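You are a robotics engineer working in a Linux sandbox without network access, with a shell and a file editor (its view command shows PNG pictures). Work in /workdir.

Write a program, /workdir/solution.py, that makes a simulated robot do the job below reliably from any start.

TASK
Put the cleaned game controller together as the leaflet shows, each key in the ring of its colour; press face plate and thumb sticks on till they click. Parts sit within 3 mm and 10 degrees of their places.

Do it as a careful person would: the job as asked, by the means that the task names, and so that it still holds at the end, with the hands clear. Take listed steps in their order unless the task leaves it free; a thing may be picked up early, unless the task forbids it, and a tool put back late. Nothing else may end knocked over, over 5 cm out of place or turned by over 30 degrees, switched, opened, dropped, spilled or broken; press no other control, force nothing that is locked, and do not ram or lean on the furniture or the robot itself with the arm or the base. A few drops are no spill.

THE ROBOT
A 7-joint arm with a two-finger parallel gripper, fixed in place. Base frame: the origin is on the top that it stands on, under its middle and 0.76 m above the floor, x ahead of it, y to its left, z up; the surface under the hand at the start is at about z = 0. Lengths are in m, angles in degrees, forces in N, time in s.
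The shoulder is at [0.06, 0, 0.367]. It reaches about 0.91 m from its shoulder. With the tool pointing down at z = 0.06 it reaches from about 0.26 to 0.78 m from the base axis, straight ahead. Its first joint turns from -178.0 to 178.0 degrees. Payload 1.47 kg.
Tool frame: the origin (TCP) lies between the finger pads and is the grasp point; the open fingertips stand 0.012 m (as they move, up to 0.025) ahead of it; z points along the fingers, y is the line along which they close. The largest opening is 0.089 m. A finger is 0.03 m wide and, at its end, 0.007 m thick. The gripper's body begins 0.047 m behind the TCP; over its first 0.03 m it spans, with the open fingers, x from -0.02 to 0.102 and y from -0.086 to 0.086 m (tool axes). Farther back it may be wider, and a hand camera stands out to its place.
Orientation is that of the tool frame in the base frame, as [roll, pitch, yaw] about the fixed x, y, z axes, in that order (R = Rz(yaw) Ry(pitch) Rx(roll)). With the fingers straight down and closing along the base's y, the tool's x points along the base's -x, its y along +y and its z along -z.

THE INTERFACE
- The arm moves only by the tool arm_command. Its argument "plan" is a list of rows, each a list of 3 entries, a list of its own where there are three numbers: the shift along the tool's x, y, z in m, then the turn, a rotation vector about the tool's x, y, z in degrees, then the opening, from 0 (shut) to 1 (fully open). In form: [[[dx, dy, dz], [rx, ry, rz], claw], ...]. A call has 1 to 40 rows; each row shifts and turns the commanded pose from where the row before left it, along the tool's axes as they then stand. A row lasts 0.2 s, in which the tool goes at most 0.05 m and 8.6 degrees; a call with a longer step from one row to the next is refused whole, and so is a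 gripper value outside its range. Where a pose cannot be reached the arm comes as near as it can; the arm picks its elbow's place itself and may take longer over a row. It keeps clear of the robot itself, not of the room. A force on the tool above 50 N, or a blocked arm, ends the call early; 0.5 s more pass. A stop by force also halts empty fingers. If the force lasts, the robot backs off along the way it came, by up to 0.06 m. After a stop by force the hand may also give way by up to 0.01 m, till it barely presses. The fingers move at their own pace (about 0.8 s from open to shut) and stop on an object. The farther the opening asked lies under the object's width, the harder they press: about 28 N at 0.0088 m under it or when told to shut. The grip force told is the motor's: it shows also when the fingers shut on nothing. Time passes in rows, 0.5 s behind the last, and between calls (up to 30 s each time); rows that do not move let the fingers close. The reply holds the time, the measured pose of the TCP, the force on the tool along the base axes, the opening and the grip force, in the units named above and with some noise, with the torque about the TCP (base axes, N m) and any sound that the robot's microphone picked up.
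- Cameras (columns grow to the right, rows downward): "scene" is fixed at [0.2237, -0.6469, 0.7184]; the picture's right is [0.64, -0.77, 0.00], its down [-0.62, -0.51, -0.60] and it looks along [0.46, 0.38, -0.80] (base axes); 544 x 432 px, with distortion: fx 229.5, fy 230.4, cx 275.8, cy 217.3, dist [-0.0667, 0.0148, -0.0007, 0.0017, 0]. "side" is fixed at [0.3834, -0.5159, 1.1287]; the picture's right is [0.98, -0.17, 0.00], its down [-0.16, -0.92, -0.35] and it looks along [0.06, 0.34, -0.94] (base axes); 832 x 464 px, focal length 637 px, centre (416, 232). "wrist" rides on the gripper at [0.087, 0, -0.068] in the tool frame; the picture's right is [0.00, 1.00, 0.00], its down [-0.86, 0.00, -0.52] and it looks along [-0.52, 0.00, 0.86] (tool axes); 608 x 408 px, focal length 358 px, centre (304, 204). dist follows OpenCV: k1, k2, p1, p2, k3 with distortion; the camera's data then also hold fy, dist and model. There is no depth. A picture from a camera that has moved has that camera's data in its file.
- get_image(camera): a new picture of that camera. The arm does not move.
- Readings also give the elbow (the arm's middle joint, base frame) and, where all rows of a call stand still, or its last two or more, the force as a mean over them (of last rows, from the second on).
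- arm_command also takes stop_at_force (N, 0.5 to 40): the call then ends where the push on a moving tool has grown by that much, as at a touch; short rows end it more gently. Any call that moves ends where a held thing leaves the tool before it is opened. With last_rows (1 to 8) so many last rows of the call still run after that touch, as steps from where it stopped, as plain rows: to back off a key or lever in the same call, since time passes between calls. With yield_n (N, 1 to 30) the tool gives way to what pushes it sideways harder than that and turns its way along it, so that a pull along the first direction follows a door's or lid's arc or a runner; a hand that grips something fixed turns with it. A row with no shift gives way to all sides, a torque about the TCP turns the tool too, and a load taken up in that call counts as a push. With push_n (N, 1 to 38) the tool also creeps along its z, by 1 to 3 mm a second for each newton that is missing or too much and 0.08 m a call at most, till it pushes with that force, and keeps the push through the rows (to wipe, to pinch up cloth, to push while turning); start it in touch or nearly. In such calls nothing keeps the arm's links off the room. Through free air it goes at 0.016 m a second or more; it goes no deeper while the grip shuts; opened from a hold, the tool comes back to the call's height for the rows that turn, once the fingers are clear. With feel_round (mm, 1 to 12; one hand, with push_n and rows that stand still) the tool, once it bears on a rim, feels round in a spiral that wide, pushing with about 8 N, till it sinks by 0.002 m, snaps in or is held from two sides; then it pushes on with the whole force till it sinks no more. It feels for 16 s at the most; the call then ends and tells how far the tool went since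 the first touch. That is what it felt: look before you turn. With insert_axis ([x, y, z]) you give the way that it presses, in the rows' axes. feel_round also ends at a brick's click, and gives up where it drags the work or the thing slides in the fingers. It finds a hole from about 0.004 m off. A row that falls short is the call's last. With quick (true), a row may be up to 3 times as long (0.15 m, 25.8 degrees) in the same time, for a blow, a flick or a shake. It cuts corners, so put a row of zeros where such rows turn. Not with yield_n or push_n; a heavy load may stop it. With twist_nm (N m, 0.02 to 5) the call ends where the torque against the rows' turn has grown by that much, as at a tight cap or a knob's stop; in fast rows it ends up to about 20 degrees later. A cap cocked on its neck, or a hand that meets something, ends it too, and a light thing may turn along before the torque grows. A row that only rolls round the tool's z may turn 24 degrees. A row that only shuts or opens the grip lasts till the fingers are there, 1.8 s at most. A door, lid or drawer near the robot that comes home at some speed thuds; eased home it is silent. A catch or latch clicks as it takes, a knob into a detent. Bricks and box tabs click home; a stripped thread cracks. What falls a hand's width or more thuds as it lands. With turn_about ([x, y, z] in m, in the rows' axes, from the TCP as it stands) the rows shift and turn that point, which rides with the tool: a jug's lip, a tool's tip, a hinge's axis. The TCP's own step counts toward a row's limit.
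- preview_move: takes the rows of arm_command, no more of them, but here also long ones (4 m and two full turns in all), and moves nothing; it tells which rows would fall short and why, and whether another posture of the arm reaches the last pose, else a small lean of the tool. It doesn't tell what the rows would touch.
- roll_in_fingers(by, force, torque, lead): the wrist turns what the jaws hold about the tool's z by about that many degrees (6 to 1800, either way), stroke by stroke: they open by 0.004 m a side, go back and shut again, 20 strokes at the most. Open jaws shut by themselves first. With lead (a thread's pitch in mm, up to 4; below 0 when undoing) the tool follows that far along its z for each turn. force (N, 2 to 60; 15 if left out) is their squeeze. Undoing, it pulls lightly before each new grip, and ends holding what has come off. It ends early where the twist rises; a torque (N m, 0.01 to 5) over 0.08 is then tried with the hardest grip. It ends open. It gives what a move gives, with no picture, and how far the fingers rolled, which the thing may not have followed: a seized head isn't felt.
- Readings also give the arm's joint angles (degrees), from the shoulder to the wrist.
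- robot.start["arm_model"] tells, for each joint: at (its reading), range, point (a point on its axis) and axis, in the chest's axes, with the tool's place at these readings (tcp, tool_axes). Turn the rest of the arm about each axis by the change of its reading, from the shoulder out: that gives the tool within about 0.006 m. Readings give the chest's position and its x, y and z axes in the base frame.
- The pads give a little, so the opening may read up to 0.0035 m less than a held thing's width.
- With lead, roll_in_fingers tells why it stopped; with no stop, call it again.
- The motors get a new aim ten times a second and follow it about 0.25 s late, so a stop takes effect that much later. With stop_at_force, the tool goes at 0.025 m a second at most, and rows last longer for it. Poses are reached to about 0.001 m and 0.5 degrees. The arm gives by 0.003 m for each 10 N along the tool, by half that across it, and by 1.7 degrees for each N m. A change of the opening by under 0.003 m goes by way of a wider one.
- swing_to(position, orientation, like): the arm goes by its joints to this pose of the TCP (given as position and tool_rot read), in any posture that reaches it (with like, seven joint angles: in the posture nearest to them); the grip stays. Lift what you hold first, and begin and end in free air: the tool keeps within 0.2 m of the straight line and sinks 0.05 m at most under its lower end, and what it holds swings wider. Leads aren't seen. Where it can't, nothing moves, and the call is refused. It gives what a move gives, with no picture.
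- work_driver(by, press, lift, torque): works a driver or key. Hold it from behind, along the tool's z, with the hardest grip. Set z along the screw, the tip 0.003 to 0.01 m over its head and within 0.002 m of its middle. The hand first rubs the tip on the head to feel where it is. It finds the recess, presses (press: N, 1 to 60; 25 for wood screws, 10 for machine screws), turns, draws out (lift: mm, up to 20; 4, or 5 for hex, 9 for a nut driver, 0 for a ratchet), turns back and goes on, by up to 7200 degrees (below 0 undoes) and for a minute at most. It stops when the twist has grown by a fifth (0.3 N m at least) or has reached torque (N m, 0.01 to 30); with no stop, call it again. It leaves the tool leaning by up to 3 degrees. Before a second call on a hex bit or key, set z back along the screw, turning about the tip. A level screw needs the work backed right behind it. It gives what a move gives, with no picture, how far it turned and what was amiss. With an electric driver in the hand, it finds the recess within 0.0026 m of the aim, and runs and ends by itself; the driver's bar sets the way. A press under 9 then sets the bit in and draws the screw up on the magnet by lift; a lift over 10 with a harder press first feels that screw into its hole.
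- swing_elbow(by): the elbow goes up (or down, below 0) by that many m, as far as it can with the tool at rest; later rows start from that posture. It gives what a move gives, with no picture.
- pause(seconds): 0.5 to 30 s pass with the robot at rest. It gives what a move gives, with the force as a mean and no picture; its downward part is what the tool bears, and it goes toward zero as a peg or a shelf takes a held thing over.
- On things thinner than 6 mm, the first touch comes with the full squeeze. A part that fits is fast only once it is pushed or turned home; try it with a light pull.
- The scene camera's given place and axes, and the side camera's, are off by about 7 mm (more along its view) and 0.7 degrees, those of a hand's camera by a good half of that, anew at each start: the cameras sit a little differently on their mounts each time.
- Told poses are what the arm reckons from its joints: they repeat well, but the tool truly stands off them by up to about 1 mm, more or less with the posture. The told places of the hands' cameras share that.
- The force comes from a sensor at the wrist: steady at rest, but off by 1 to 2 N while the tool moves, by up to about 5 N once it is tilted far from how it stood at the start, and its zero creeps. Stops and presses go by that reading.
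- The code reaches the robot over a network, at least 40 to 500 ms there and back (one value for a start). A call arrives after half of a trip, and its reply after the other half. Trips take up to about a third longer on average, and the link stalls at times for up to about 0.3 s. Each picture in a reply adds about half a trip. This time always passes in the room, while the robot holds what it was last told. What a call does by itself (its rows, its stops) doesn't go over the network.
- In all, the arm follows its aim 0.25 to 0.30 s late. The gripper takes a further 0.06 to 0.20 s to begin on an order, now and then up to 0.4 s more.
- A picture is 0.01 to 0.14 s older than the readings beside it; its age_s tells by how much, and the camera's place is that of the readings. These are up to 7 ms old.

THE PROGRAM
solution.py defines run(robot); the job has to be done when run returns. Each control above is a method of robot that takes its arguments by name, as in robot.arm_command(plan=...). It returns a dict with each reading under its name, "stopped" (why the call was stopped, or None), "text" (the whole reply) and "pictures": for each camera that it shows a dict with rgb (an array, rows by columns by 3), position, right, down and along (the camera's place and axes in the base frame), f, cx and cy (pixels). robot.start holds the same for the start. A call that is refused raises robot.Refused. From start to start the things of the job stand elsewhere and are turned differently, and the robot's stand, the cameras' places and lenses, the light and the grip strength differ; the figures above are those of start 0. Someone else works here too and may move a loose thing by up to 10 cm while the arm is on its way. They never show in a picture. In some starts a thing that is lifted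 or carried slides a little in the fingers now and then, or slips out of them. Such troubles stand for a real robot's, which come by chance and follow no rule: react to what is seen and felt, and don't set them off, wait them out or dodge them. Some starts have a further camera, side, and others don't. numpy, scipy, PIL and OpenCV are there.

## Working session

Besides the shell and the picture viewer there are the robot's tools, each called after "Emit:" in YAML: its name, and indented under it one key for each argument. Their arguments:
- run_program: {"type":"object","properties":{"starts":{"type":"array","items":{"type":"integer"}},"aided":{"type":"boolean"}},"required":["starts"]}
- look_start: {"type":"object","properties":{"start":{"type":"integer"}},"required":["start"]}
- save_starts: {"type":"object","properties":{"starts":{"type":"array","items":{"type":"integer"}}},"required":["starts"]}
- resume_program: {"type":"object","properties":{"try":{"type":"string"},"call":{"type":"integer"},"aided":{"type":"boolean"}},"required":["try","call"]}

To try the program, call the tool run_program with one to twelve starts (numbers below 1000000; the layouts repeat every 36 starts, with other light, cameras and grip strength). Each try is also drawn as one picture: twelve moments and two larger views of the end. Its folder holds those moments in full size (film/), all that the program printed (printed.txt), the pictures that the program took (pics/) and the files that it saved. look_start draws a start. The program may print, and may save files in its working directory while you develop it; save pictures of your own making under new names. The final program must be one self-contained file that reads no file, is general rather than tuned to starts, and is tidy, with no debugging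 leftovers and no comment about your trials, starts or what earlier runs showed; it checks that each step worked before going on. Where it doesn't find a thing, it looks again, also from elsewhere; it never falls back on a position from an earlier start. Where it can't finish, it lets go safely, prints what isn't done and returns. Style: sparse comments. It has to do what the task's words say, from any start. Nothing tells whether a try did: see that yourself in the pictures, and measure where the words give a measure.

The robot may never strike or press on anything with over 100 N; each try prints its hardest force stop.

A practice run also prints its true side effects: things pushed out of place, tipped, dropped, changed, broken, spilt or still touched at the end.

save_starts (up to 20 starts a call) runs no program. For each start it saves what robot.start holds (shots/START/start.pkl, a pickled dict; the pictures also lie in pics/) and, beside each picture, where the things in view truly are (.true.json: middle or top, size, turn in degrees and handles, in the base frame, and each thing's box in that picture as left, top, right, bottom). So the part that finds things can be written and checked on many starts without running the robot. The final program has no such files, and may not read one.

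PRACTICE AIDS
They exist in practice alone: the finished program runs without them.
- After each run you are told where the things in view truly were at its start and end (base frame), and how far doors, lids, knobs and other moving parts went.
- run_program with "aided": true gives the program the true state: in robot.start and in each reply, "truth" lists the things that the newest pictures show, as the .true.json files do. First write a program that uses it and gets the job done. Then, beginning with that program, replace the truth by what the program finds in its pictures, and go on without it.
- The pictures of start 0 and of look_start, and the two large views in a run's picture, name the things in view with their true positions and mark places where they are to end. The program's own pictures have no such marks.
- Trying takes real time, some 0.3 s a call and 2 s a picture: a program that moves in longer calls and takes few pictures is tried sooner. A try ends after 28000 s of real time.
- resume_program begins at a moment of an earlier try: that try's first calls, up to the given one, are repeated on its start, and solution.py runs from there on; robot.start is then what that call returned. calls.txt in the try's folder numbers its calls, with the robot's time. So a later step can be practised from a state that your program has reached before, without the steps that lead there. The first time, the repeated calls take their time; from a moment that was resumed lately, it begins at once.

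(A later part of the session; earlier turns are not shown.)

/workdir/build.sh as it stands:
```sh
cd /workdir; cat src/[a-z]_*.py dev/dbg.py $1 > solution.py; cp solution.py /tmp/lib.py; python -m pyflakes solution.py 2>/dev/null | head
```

View /workdir/runs/059_start354/film.png

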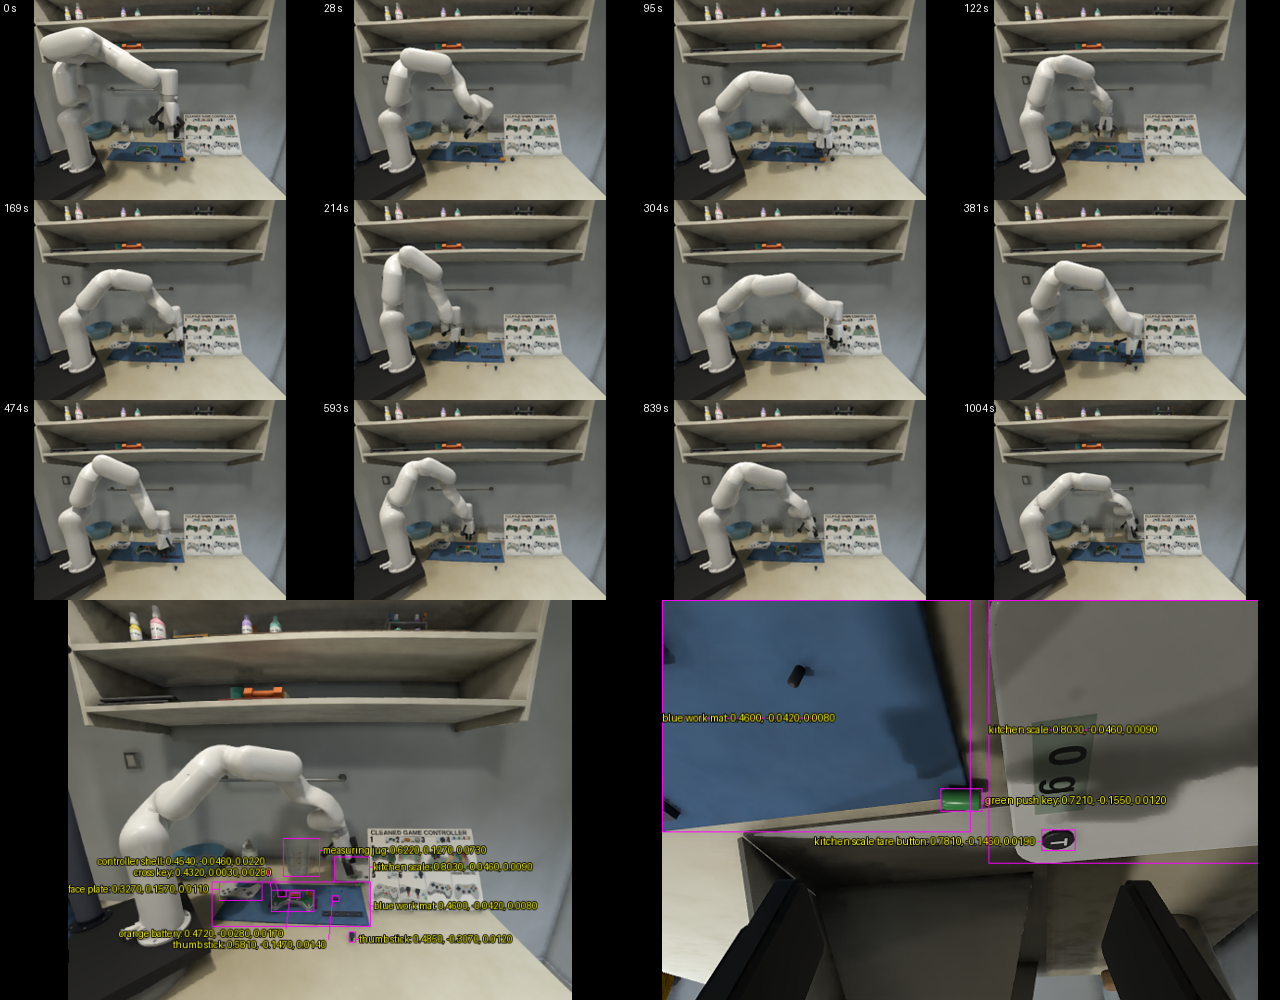

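```bash
cd /workdir; ls runs/059_start354 runs/059_start354/pics | head -30; ls runs/059_start354/pics | wc -l; wc -l runs/059_start354/calls.txt; tail -n 130 runs/059_start354/calls.txt | cut -c1-200; cat dev/dbg.py; cat dev/mkresume.py
```

```text
runs/059_start354:
calls.txt
film
film.png
pics
printed.txt
solution.py

runs/059_start354/pics:
000_scene.json
000_scene.png
000_side.json
000_side.png
000_wrist.json
000_wrist.png
002_wrist.json
002_wrist.png
005_wrist.json
005_wrist.png
007_wrist.json
007_wrist.png
010_wrist.json
010_wrist.png
012_wrist.json
012_wrist.png
015_wrist.json
015_wrist.png
017_wrist.json
017_wrist.png
020_wrist.json
210
402 runs/059_start354/calls.txt
273 618.5 s arm_command
274 620.3 s arm_command
275 621.8 s swing_to
276 623.3 s swing_to
277 625.5 s arm_command
278 625.7 s get_image
279 627.4 s swing_to
280 628.8 s swing_to
281 629.1 s get_image
282 631.6 s swing_to
283 631.8 s get_image
284 633.8 s swing_to
285 635.3 s swing_to
286 636.8 s swing_to
287 638.8 s swing_to
288 639.0 s get_image
289 646.6 s arm_command
290 650.0 s swing_to
291 651.6 s swing_to
292 657.9 s swing_to
293 658.9 s swing_to
294 659.2 s get_image
295 663.1 s arm_command
296 664.9 s arm_command
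297 667.0 s arm_command
298 672.0 s swing_to
299 672.2 s get_image
300 674.1 s arm_command
301 677.4 s arm_command
302 679.3 s arm_command
303 681.1 s arm_command
304 683.9 s swing_to
305 686.4 s arm_command
306 686.6 s get_image
307 688.8 s swing_to
308 689.0 s get_image
309 690.8 s swing_to
310 693.0 s swing_to
311 695.1 s swing_to
312 695.3 s get_image
313 698.2 s swing_to
314 699.7 s swing_to
315 701.8 s swing_to
316 703.9 s swing_to
317 704.1 s get_image
318 711.0 s arm_command
319 712.8 s swing_to
320 713.0 s get_image
321 717.1 s arm_command
322 718.9 s arm_command
323 721.1 s arm_command
324 722.4 s swing_to
325 723.9 s swing_to
326 725.5 s arm_command
327 727.7 s arm_command
328 729.2 s swing_to
329 730.8 s swing_to
330 731.0 s get_image
331 732.9 s swing_to
332 733.1 s get_image
333 746.2 s swing_to
334 746.4 s get_image
335 756.3 s swing_to
336 756.6 s get_image
337 769.3 s swing_to
338 771.0 s swing_to
339 771.2 s get_image
340 787.1 s swing_to
341 788.8 s swing_to
342 790.6 s swing_to
343 792.2 s swing_to
344 793.9 s swing_to
345 794.1 s get_image
346 796.5 s swing_to
347 798.1 s swing_to
348 799.7 s swing_to
349 800.7 s swing_to
350 801.2 s get_image
351 818.6 s arm_command
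352 819.8 s swing_to
353 820.1 s get_image
354 822.4 s swing_to
355 822.6 s get_image
356 839.0 s arm_command
357 842.1 s swing_to
358 844.8 s swing_to
359 846.4 s swing_to
360 846.6 s get_image
361 848.8 s swing_to
362 850.8 s swing_to
363 852.8 s swing_to
364 853.0 s get_image
365 870.3 s arm_command
366 873.0 s swing_to
367 875.0 s swing_to
368 876.5 s swing_to
369 876.6 s get_image
370 878.8 s swing_to
371 880.7 s swing_to
372 882.7 s swing_to
373 882.9 s get_image
374 900.5 s arm_command
375 903.2 s swing_to
376 905.2 s swing_to
377 906.6 s swing_to
378 906.8 s get_image
379 908.9 s swing_to
380 910.8 s swing_to
381 912.8 s swing_to
382 913.0 s get_image
383 929.9 s arm_command
384 931.5 s swing_to
385 933.5 s swing_to
386 935.3 s swing_to
387 935.6 s get_image
388 938.1 s swing_to
389 940.0 s swing_to
390 941.1 s swing_to
391 941.4 s get_image
392 959.1 s arm_command
393 960.8 s swing_to
394 962.9 s swing_to
395 965.0 s swing_to
396 965.3 s get_image
397 968.0 s swing_to
398 970.1 s swing_to
399 971.2 s swing_to
400 971.5 s get_image
401 1002.9 s arm_command
402 1004.3 s arm_command


# ================= development harness
import pickle,time,traceback
_J=[]; LOG=[]; SEATS=seats_for([k.tint for k in KEYS])
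def note(*a):
    f=lambda x: np.array2string(np.asarray(x,float),precision=1,suppress_small=True,floatmode='fixed').replace('  ',' ') if isinstance(x,(np.ndarray,list)) else '%.2f'%x if isinstance(x,float) else str(x)
    line_=' '.join(map(f,a)); open('notes.txt','a').write('%4.0f p%d %s\n'%(_J[0].arm.reply['time'],len(LOG)-1,line_))
    if a[0]=='TROUBLE': print(line_[8:70])
_run,_init,_pic,_fill=run,Job.__init__,Job.picture,Job.fill
def _i(self,robot): _init(self,robot); _J.append(self)
def _state(j):
    ks=KINDS+[PLATE]
    return dict(mount=j.mount,shell=j.shell,bench=j.bench,white=j.white,filled=[j.seats.index(s) for s in j.filled],loose=[(ks.index(p.kind),p.pose,p.share,p.sure) for p in j.loose],
      load=j.load and (ks.index(j.load.kind),j.load.width,j.load.held,j.load.source),time=j.arm.reply['time'],asked=j.arm.asked)
def _restore(j,s):
    ks=KINDS+[PLATE]; j.mount,j.shell,j.bench,j.white=s['mount'],s['shell'],s['bench'],s['white']; j.seats=SEATS; j.filled=[SEATS[i] for i in s['filled']]; j.done=list(j.filled); j.loose=[]
    for k,T,sh,sure in s['loose']: j.loose.append(Part(ks[k],T,sh)); j.loose[-1].sure=sure
    j.load=s['load'] and Load(ks[s['load'][0]],*(s['load'][1:]+(None,))[:3])
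def _p(self):
    rep=self.robot.get_image(camera='wrist'); data=rep['pictures']['wrist']
    if 'heard' in rep['text']: note('image reply',rep['text'][:200])
    LOG.append(dict(png=cv2.imencode('.png',np.uint8(data['rgb']))[1],data={k:v for k,v in data.items() if k!='rgb'},tool=self.arm.tool,opening=self.arm.opening,joints=self.arm.joints,state=_state(self),truth=rep.get('truth')))
    return Picture(data,self.arm.tool,self.arm.opening,self.mount)
Job.__init__,Job.picture=_i,_p
_read=Arm.read
def _r(self,reply):
    _read(self,reply)
    if _J and 'contact_force' in reply:
        j=_J[0]; B=inv(j.bench) if j.bench is not None else np.eye(4)
        open('moves.txt','a').write('%6.1f %s t%.0f w%.1f F%s %s %s q%s\n'%(reply['time'],np.round(apply(B,self.tool[:3,3]),1),np.degrees(np.arctan2(self.tool[2,0],-self.tool[2,2])),self.opening,np.round(B[:3,:3]@reply['contact_force'],1),reply.get('heard') or '',(reply.get('stopped') or '')[:50],self.joints.tolist()))
    return reply
Arm.read=_r
def run(robot):
    t=time.process_time()
    try: _run(robot)
    except Exception: print(traceback.format_exc()[-900:])
    finally:
        j=_J[0]; print('filled',len(j.filled),'clicks',j.arm.clicks,'cpu',round(time.process_time()-t))
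        pickle.dump(LOG,open('log.pkl','wb'))
# mkresume.py RUN STATE_PIC OVERVIEW_PIC LOST_EXPR  -> /tmp/resume.py
import sys,pickle,base64
run,i,o,lost=sys.argv[1],int(sys.argv[2]),int(sys.argv[3]),sys.argv[4]
L=pickle.load(open(f'/workdir/runs/{run}/log.pkl','rb')); st=pickle.load(open(f'/workdir/shots/{int(run.split("start")[1])%36}/start.pkl','rb'))
blob=base64.b64encode(pickle.dumps((L[i]['state'],L[o],{k:st[k] for k in ('arm_model','chest position')}))).decode()
open('/tmp/resume.py','w').write(f'''
import base64
_S,_O,_M=pickle.loads(base64.b64decode("{blob}"))
_ci=Chain.__init__
Chain.__init__=lambda self,start:_ci(self,start if 'arm_model' in start else _M)
def _prep(j):
    _restore(j,_S); j.lost={lost}; j.overview=Picture(dict(_O['data'],rgb=cv2.imdecode(_O['png'],1)),_O['tool'],_O['opening'],j.mount)
Job.prepare=_prep
_f=Job.fill; _skip=set(_S['filled'])
def _ff(j,seat):
    k=j.seats.index(seat)
    if k in _skip: return _skip.discard(k)
    return _f(j,seat)
Job.fill=_ff
''')
```

```bash
cd /workdir && sed -n 205,275p runs/059_start354/calls.txt | tr '\n' ';'; echo; ls runs/059_start354/pics/*wrist.png | xargs -n1 basename | tr '\n' ' '; cat > /tmp/mos.py <<'E'
import sys,cv2,numpy as np
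run,cols,sc=sys.argv[1],int(sys.argv[2]),float(sys.argv[3])
ims=[]
for n in sys.argv[4:]:
    im=cv2.resize(cv2.imread(f'/workdir/runs/{run}/pics/{int(n):03d}_wrist.png'),None,fx=sc,fy=sc,interpolation=cv2.INTER_AREA)
    cv2.putText(im,n,(4,16),0,0.55,(0,255,255),2); ims.append(im)
while len(ims)%cols: ims.append(ims[0]*0)
cv2.imwrite('/tmp/m.png',np.vstack([np.hstack(ims[i:i+cols]) for i in range(0,len(ims),cols)]))
E
cp /tmp/mos.py dev/mos.py
```

```text
205 434.2 s get_image;206 437.0 s swing_to;207 438.5 s swing_to;208 438.8 s get_image;209 440.9 s swing_to;210 441.1 s get_image;211 443.5 s swing_to;212 443.7 s get_image;213 447.0 s swing_to;214 447.3 s get_image;215 458.7 s swing_to;216 459.0 s get_image;217 460.8 s swing_to;218 461.0 s get_image;219 469.4 s arm_command;220 474.5 s swing_to;221 474.7 s get_image;222 478.6 s arm_command;223 480.4 s arm_command;224 482.5 s arm_command;225 486.7 s swing_to;226 488.3 s arm_command;227 490.5 s arm_command;228 492.3 s swing_to;229 493.8 s swing_to;230 494.1 s get_image;231 495.6 s swing_to;232 495.9 s get_image;233 497.8 s swing_to;234 498.0 s get_image;235 500.4 s swing_to;236 500.6 s get_image;237 532.9 s arm_command;238 534.7 s swing_to;239 536.3 s swing_to;240 537.5 s swing_to;241 537.7 s get_image;242 541.8 s arm_command;243 543.6 s arm_command;244 545.8 s arm_command;245 548.1 s swing_to;246 550.3 s swing_to;247 552.4 s swing_to;248 554.9 s swing_to;249 556.4 s swing_to;250 562.6 s arm_command;251 564.2 s arm_command;252 566.4 s arm_command;253 567.9 s swing_to;254 569.5 s swing_to;255 571.0 s swing_to;256 573.1 s arm_command;257 573.4 s get_image;258 576.8 s swing_to;259 578.0 s swing_to;260 578.3 s get_image;261 586.0 s arm_command;262 587.5 s swing_to;263 593.4 s swing_to;264 593.6 s get_image;265 597.5 s arm_command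;266 599.3 s arm_command;267 601.5 s arm_command;268 608.3 s swing_to;269 608.5 s get_image;270 610.5 s arm_command;271 613.2 s arm_command;272 616.4 s arm_command;273 618.5 s arm_command;274 620.3 s arm_command;275 621.8 s swing_to;
000_wrist.png 002_wrist.png 005_wrist.png 007_wrist.png 010_wrist.png 012_wrist.png 015_wrist.png 017_wrist.png 020_wrist.png 022_wrist.png 024_wrist.png 027_wrist.png 031_wrist.png 034_wrist.png 037_wrist.png 039_wrist.png 045_wrist.png 051_wrist.png 061_wrist.png 065_wrist.png 068_wrist.png 072_wrist.png 079_wrist.png 092_wrist.png 096_wrist.png 100_wrist.png 106_wrist.png 115_wrist.png 118_wrist.png 120_wrist.png 123_wrist.png 127_wrist.png 133_wrist.png 141_wrist.png 145_wrist.png 149_wrist.png 151_wrist.png 156_wrist.png 164_wrist.png 173_wrist.png 175_wrist.png 178_wrist.png 181_wrist.png 186_wrist.png 195_wrist.png 203_wrist.png 206_wrist.png 209_wrist.png 211_wrist.png 214_wrist.png 224_wrist.png 226_wrist.png 228_wrist.png 230_wrist.png 234_wrist.png 237_wrist.png 239_wrist.png 242_wrist.png 244_wrist.png 246_wrist.png 249_wrist.png 251_wrist.png 253_wrist.png 257_wrist.png 266_wrist.png 268_wrist.png 270_wrist.png 273_wrist.png 279_wrist.png 296_wrist.png 299_wrist.png 304_wrist.png 309_wrist.png 319_wrist.png 322_wrist.png 324_wrist.png 329_wrist.png 336_wrist.png 341_wrist.png 348_wrist.png 350_wrist.png 355_wrist.png 360_wrist.png 363_wrist.png 373_wrist.png 376_wrist.png 378_wrist.png 380_wrist.png 383_wrist.png 390_wrist.png 395_wrist.png 398_wrist.png 400_wrist.png 406_wrist.png 410_wrist.png 415_wrist.png 419_wrist.png 425_wrist.png 429_wrist.png 434_wrist.png 438_wrist.png 444_wrist.png 448_wrist.png 
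```

```bash
cd /workdir && python - <<'E'
import glob,os
c=[l.split() for l in open('runs/059_start354/calls.txt') if 'get_image' in l]
p=sorted(os.path.basename(x)[:3] for x in glob.glob('runs/059_start354/pics/*wrist.png'))[1:]
print(len(c),len(p)); print([(a[0],a[1],b) for a,b in zip(c,p)][44:])
E
python dev/mos.py 059_start354 5 0.6 249 251 253 257 266 268 270 273 279 296 299 304 309 319 322 324 329 336 341 348 350 355 360 363 373 376 378 380 383 390
```

```text
102 102
[('172', '376.2', '203'), ('175', '379.6', '206'), ('177', '381.6', '209'), ('179', '384.1', '211'), ('182', '396.0', '214'), ('191', '416.4', '224'), ('193', '418.3', '226'), ('195', '420.4', '228'), ('197', '423.0', '230'), ('200', '428.0', '234'), ('203', '431.6', '237'), ('205', '434.2', '239'), ('208', '438.8', '242'), ('210', '441.1', '244'), ('212', '443.7', '246'), ('214', '447.3', '249'), ('216', '459.0', '251'), ('218', '461.0', '253'), ('221', '474.7', '257'), ('230', '494.1', '266'), ('232', '495.9', '268'), ('234', '498.0', '270'), ('236', '500.6', '273'), ('241', '537.7', '279'), ('257', '573.4', '296'), ('260', '578.3', '299'), ('264', '593.6', '304'), ('269', '608.5', '309'), ('278', '625.7', '319'), ('281', '629.1', '322'), ('283', '631.8', '324'), ('288', '639.0', '329'), ('294', '659.2', '336'), ('299', '672.2', '341'), ('306', '686.6', '348'), ('308', '689.0', '350'), ('312', '695.3', '355'), ('317', '704.1', '360'), ('320', '713.0', '363'), ('330', '731.0', '373'), ('332', '733.1', '376'), ('334', '746.4', '378'), ('336', '756.6', '380'), ('339', '771.2', '383'), ('345', '794.1', '390'), ('350', '801.2', '395'), ('353', '820.1', '398'), ('355', '822.6', '400'), ('360', '846.6', '406'), ('364', '853.0', '410'), ('369', '876.6', '415'), ('373', '882.9', '419'), ('378', '906.8', '425'),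 ('382', '913.0', '429'), ('387', '935.6', '434'), ('391', '941.4', '438'), ('396', '965.3', '444'), ('400', '971.5', '448')]
```

View /tmp/m.png

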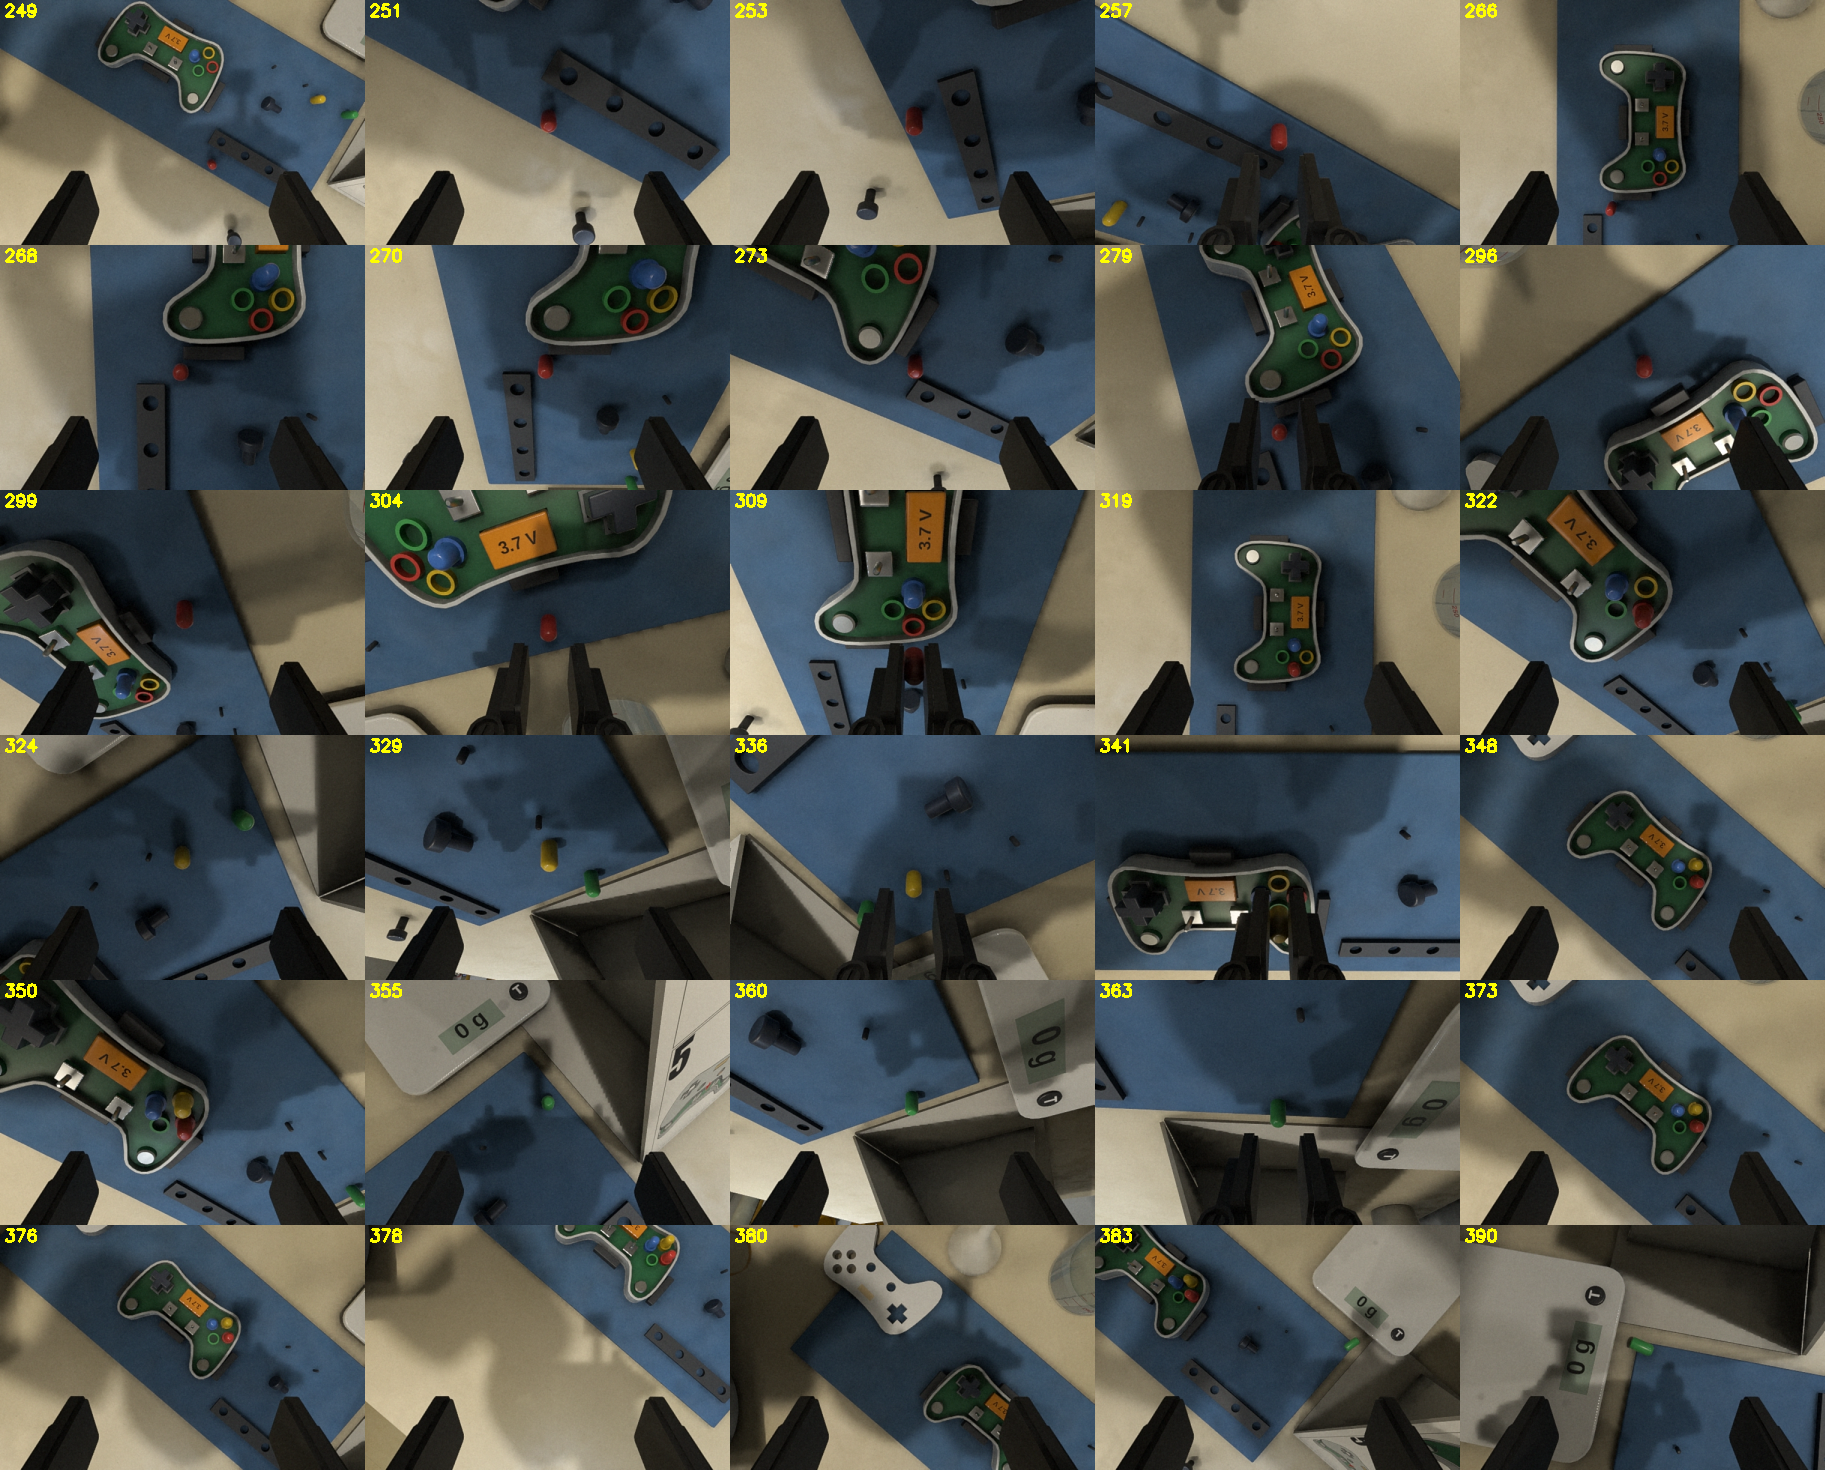

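```bash
cd /workdir && python dev/mos.py 059_start354 5 0.6 031 034 037 039 045 051 061 065 068 072 079 092 096 100 106 115 118 120 123 127 133 141 145 149 151 156 164 173 175 178 181 186 195 203 206; cat dev/t_reach.py; cat dev/ed.py; sed -n 1,200p runs/059_start354/calls.txt | awk '{printf "%s:%s:%s ",$1,$2,substr($4,1,3)}'
```

```text
from lg import *
M=pickle.load(open('matposes.pkl','rb')); lib.note=lambda *a: None
import itertools
for s in map(int,sys.argv[1:]):
    r=R(s); j=Job(r); j.picture=lambda:None; j.bench=j.shell=M[s]@pose((0,-6,0)); j.seats=lib.SEATS; t=time.time(); out=[]; least=[99]
    sw=j.arm.swing
    def swing(q):
        h=j.room().headroom(j.arm.chain.links(np.linspace(j.arm.joints,q,15))).min(1); least.append(h[1:].min()); sw(q)
    j.arm.swing=swing; j.arm.grip=lambda o:None
    todo=[((0,0,0),280,None,20)]+[((0,0,18),d,azimuth(M[s])+h,tl) for h,d,tl in [(70, 230, OVERHEAD), (80, 160, 0), (150, 160, 0), (220, 160, 0), (290, 160, 0), (290, 190, 25)]]
    todo+=[((0,0,18),240,None,OVERHEAD),((-182,0,0),240,None,25)]+[((*xy,0),300,None,OVERHEAD) for xy in SURVEY+WIDER_SURVEY]+[((*xy,0),150,None,25) for xy in ((260,80),(350,-100),(0,-250),(116,192))]
    for p,d,h,tl in todo:
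        try: j.look(apply(j.bench,p),d,h,tl)
        except Trouble as e: out.append(f'look{p}:{str(e)[:9]}')
    costs=[]
    for seat in j.seats:
        src=j.bench@pose((-182,0,0) if seat.kind is PLATE else (190,0,0))@seat.kind.rests[0]
        plan=Carry(j.arm,seat.kind,src,STRAIGHT_HOLDS,j.room()).to([(j.shell@seat.at(seat.release),0)],j.room())
        if not plan: out.append('noplan '+seat.kind.name); continue
        costs.append(round(plan.cost))
        try:
            j.arm.opening=j.arm.asked=plan.width+10; j.travel(j.above(plan.source@plan.tool)); j.load=Load(seat.kind,plan.width,inv(plan.tool),src); j.travel(j.above(plan.goal@plan.tool))
        except Trouble as e: out.append(seat.kind.name+':'+str(e)[:9])
        j.load=None; j.filled.append(seat)
    print(s,costs,'min',round(least[1]),np.round(np.sort(least[2:])[:3]).tolist(),out,round(time.time()-t),flush=True)
def sub(f,a,b):
    f='/workdir/'+f; s=open(f).read(); assert s.count(a)==1,(f,a,s.count(a)); open(f,'w').write(s.replace(a,b))
def cut(f,a,b,new):
    f='/workdir/'+f; s=open(f).read(); i=s.index(a); k=s.index(b,i) if b else len(s); open(f,'w').write(s[:i]+new+s[k:])
A,B,C,P,H,J,D='src/a_core.py','src/b_vision.py','src/c_things.py','src/d_parts.py','src/e_holds.py','src/f_job.py','dev/dbg.py'
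1:2.9:swi 2:3.1:get 3:6.0:swi 4:6.3:get 5:10.3:swi 6:10.5:get 7:14.0:swi 8:14.3:get 9:17.8:swi 10:18.0:get 11:21.6:swi 12:21.8:get 13:24.8:swi 14:25.1:get 15:27.7:swi 16:27.9:get 17:29.9:swi 18:30.1:get 19:32.1:swi 20:32.3:get 21:43.3:swi 22:43.6:get 23:52.1:swi 24:53.8:swi 25:54.0:get 26:63.4:swi 27:63.6:get 28:79.7:swi 29:80.0:get 30:81.6:swi 31:81.8:get 32:88.2:arm 33:89.5:swi 34:95.4:swi 35:95.7:get 36:99.6:arm 37:102.2:arm 38:104.3:arm 39:106.3:swi 40:106.5:get 41:108.9:arm 42:111.9:arm 43:113.4:arm 44:115.5:arm 45:117.0:swi 46:118.5:swi 47:120.5:arm 48:120.7:get 49:122.4:swi 50:123.9:swi 51:124.1:get 52:126.0:swi 53:127.6:swi 54:127.8:get 55:129.6:swi 56:131.8:swi 57:132.1:get 58:150.6:arm 59:152.2:swi 60:159.0:swi 61:160.4:swi 62:160.6:get 63:164.8:arm 64:166.6:arm 65:168.8:arm 66:173.5:swi 67:179.1:arm 68:180.7:arm 69:182.9:arm 70:184.5:swi 71:186.2:swi 72:188.4:arm 73:188.6:get 74:190.3:swi 75:191.9:swi 76:192.1:get 77:199.2:arm 78:200.6:swi 79:200.8:get 80:204.7:arm 81:206.5:arm 82:208.7:arm 83:213.8:swi 84:214.1:get 85:216.2:arm 86:219.0:arm 87:220.5:arm 88:222.3:arm 89:223.9:swi 90:225.6:swi 91:227.6:arm 92:227.8:get 93:229.5:swi 94:231.0:swi 95:231.2:get 96:233.2:swi 97:233.4:get 98:235.1:swi 99:236.6:swi 100:236.8:get 101:244.1:arm 102:247.2:swi 103:247.4:get 104:251.5:arm 105:253.3:arm 106:255.7:arm 107:258.8:swi 108:258.9:get 109:261.3:arm 110:263.7:arm 111:265.3:arm 112:267.0:arm 113:268.5:swi 114:270.0:swi 115:272.2:arm 116:272.4:get 117:274.4:swi 118:276.2:swi 119:276.5:get 120:278.5:swi 121:280.2:swi 122:281.2:swi 123:281.4:get 124:283.0:swi 125:283.3:get 126:288.9:arm 127:291.8:swi 128:293.8:swi 129:294.1:get 130:299.2:arm 131:300.8:arm 132:303.2:arm 133:304.5:swi 134:306.6:swi 135:308.6:swi 136:308.9:get 137:310.8:arm 138:314.4:arm 139:315.9:arm 140:317.9:arm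 141:319.4:swi 142:320.9:swi 143:322.9:arm 144:323.3:get 145:325.4:swi 146:325.7:get 147:327.6:swi 148:329.0:swi 149:329.3:get 150:330.8:swi 151:333.0:swi 152:333.2:get 153:340.3:arm 154:342.4:swi 155:343.5:swi 156:343.7:get 157:347.7:arm 158:349.4:arm 159:351.6:arm 160:353.7:swi 161:354.8:swi 162:356.1:swi 163:361.8:swi 164:362.0:get 165:363.9:arm 166:367.5:arm 167:369.0:arm 168:370.8:arm 169:372.3:swi 170:373.8:swi 171:375.9:arm 172:376.2:get 173:377.9:swi 174:379.3:swi 175:379.6:get 176:381.3:swi 177:381.6:get 178:383.9:swi 179:384.1:get 180:390.4:arm 181:395.7:swi 182:396.0:get 183:400.2:arm 184:401.8:arm 185:404.2:arm 186:407.8:swi 187:409.3:arm 188:411.5:arm 189:413.9:swi 190:416.2:swi 191:416.4:get 192:418.1:swi 193:418.3:get 194:420.2:swi 195:420.4:get 196:422.8:swi 197:423.0:get 198:426.2:swi 199:427.8:swi 200:428.0:get 
```

View /tmp/m.png

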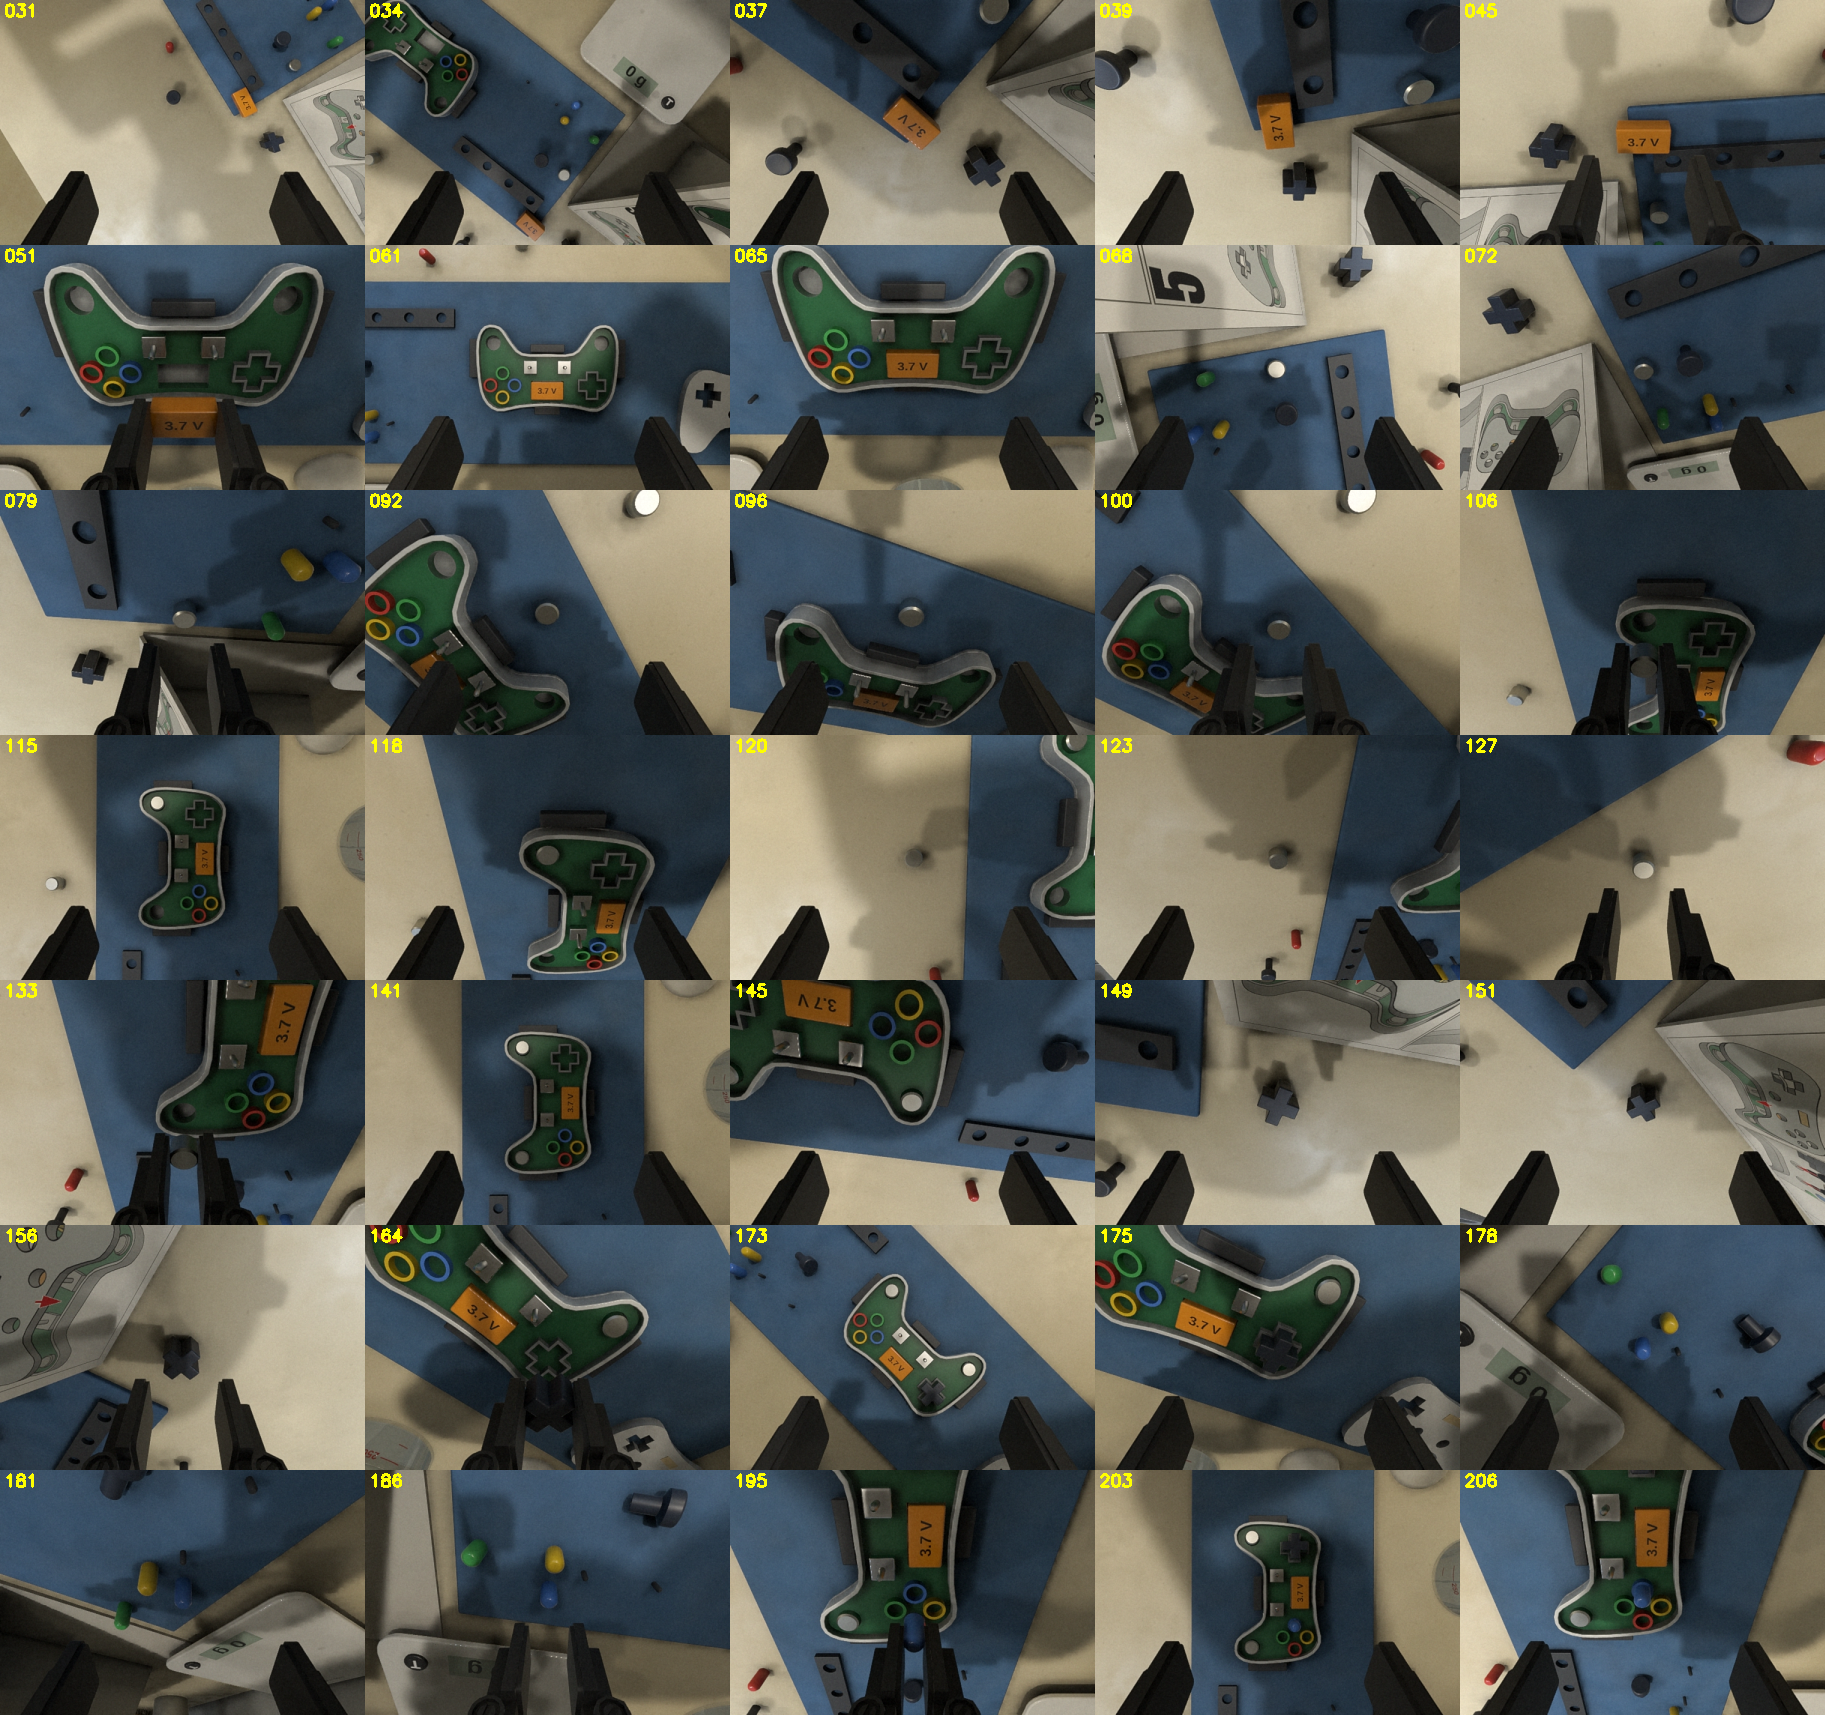

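```bash
cd /workdir && sh build.sh; cat dev/lg.py; cat runs/059_start354/pics/079_wrist.json | head -c 900
```

```text
import sys; sys.path[:0]=['/tmp','/workdir/dev']
import os; os.environ['OMP_NUM_THREADS']=os.environ['OPENBLAS_NUM_THREADS']='1'
from lib import *
import lib,pickle,time,glob
from mos import mosaic
from t_plan import R
np.set_printoptions(suppress=True,precision=1,linewidth=200)
lib.note=lambda *a: print(*a)
_c={}
def log(run):
    if run not in _c: _c[run]=pickle.load(open(f'/workdir/runs/{run}/log.pkl','rb'))
    return _c[run]
def load(run,i):
    e=log(run)[i]; j=Job(R(int(run.split('start')[1])%36)); lib._restore(j,e['state'])
    j.arm.tool,j.arm.opening,j.arm.joints,j.arm.asked=e['tool'],e['opening'],e['joints'],e['state']['asked']
    return j,pic(run,i,j.mount)
def pic(run,i,mount):
    e=log(run)[i]; return Picture(dict(e['data'],rgb=cv2.imdecode(e['png'],1)),e['tool'],e['opening'],mount)
def bgr(p,g=1.0): return np.uint8(255*(p.rgb[...,::-1]/255)**g).copy()
def crop(p,at,r=60,sc=4,marks=(),g=0.6):
    c=p.project(np.array(at,float)); A=np.array([[sc,0,sc*(r-c[0])],[0,sc,sc*(r-c[1])]],float)
    im=cv2.warpAffine(bgr(p,g),A,(2*r*sc,2*r*sc),flags=cv2.INTER_CUBIC)
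    for pts,col in marks:
        for q in p.project(pts)@A[:,:2].T+A[:,2]: cv2.circle(im,tuple(np.int32(np.round(q))),1,col,-1)
    return im
if __name__=='__main__':
    # lg.py cols scale run:i,i run:i
    ims,ls=[],[]
    for a in sys.argv[3:]:
        run,ii=a.split(':')
        for i in map(int,ii.split(',')):
            ims.append(np.uint8(255*(cv2.imdecode(log(run)[i]['png'],1)[...,::-1]/255)**0.7)); ls.append(f'{run} p{i}')
    mosaic(ims,int(sys.argv[1]),'/tmp/m.png',float(sys.argv[2]),ls)
{"position": [0.553, -0.1608, 0.1272], "right": [0.6453, 0.7639, -0.0026], "down": [0.5754, -0.4837, 0.6596], "along": [0.5026, -0.4272, -0.7516], "f": 358.4, "cx": 304.0, "cy": 204.0, "age_s": 0.018}
```

Emit:
run_program:
  starts: [354]

```text
start 354: the program ran to its end; ended at 686 s after 340 calls; force stops 0; side effects: none; picture: runs/060_start354/film.png
truly, at the start (base frame, m): rumble motor middle [0.37, -0.176, 0.007], turned -14.0 degrees; rumble motor middle [0.632, -0.226, 0.013], turned 127.0 degrees; orange battery middle [0.579, -0.291, 0.013], turned 131.0 degrees; yellow push key middle [0.641, -0.153, 0.016], turned 50.0 degrees; red push key middle [0.463, -0.24, 0.01], turned -76.0 degrees; green push key middle [0.677, -0.184, 0.016], turned 52.0 degrees; blue push key middle [0.658, -0.135, 0.016], turned 130.0 degrees; cross key middle [0.629, -0.333, 0.01], turned 33.0 degrees; face plate middle [0.327, 0.157, 0.011], turned 131.0 degrees; thumb stick middle [0.605, -0.201, 0.018], turned -21.0 degrees; thumb stick middle [0.485, -0.307, 0.012], turned -100.0 degrees; controller shell middle [0.455, -0.047, 0.022], turned -45.0 degrees; blue work mat middle [0.46, -0.042, 0.008], turned -45.0 degrees
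truly, at the end (base frame, m): rumble motor middle [0.48, -0.111, 0.017], turned 127.0 degrees; rumble motor middle [0.392, -0.024, 0.017], turned 17.0 degrees; orange battery middle [0.474, -0.029, 0.017], turned 136.0 degrees; yellow push key middle [0.515, -0.059, 0.028], turned -103.0 degrees; red push key middle [0.515, -0.078, 0.028], turned 46.0 degrees; green push key middle [0.496, -0.078, 0.028], turned 158.0 degrees; blue push key middle [0.496, -0.059, 0.028], turned 40.0 degrees; cross key middle [0.435, 0.002, 0.028], turned 45.0 degrees; face plate middle [0.456, -0.047, 0.029], turned -45.0 degrees; thumb stick middle [0.469, -0.061, 0.036], turned -138.0 degrees; thumb stick middle [0.442, -0.034, 0.036], turned 74.0 degrees; controller shell middle [0.456, -0.047, 0.022], turned -45.0 degrees; blue work mat middle [0.46, -0.042, 0.008], turned -45.0 degrees; kitchen scale tare button middle [0.781, -0.146, 0.019], slid to -0.0 (shut 0.0, open 0.002); measuring jug middle [0.622, 0.127, 0.073], turned -35.0 degrees; kitchen scale middle [0.803, -0.046, 0.009], turned -45.0 degrees
truly, parts that move: right bench drawer slides from 0 (shut) to 310 (open) mm: 0 at the start, 0 to 0 on the way, 0 at the end; kitchen scale tare button slides from 0 (shut) to 2 (open) mm: -0 at the start, -0 to -0 on the way, -0 at the end
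filled 11 clicks 3 cpu 107
```

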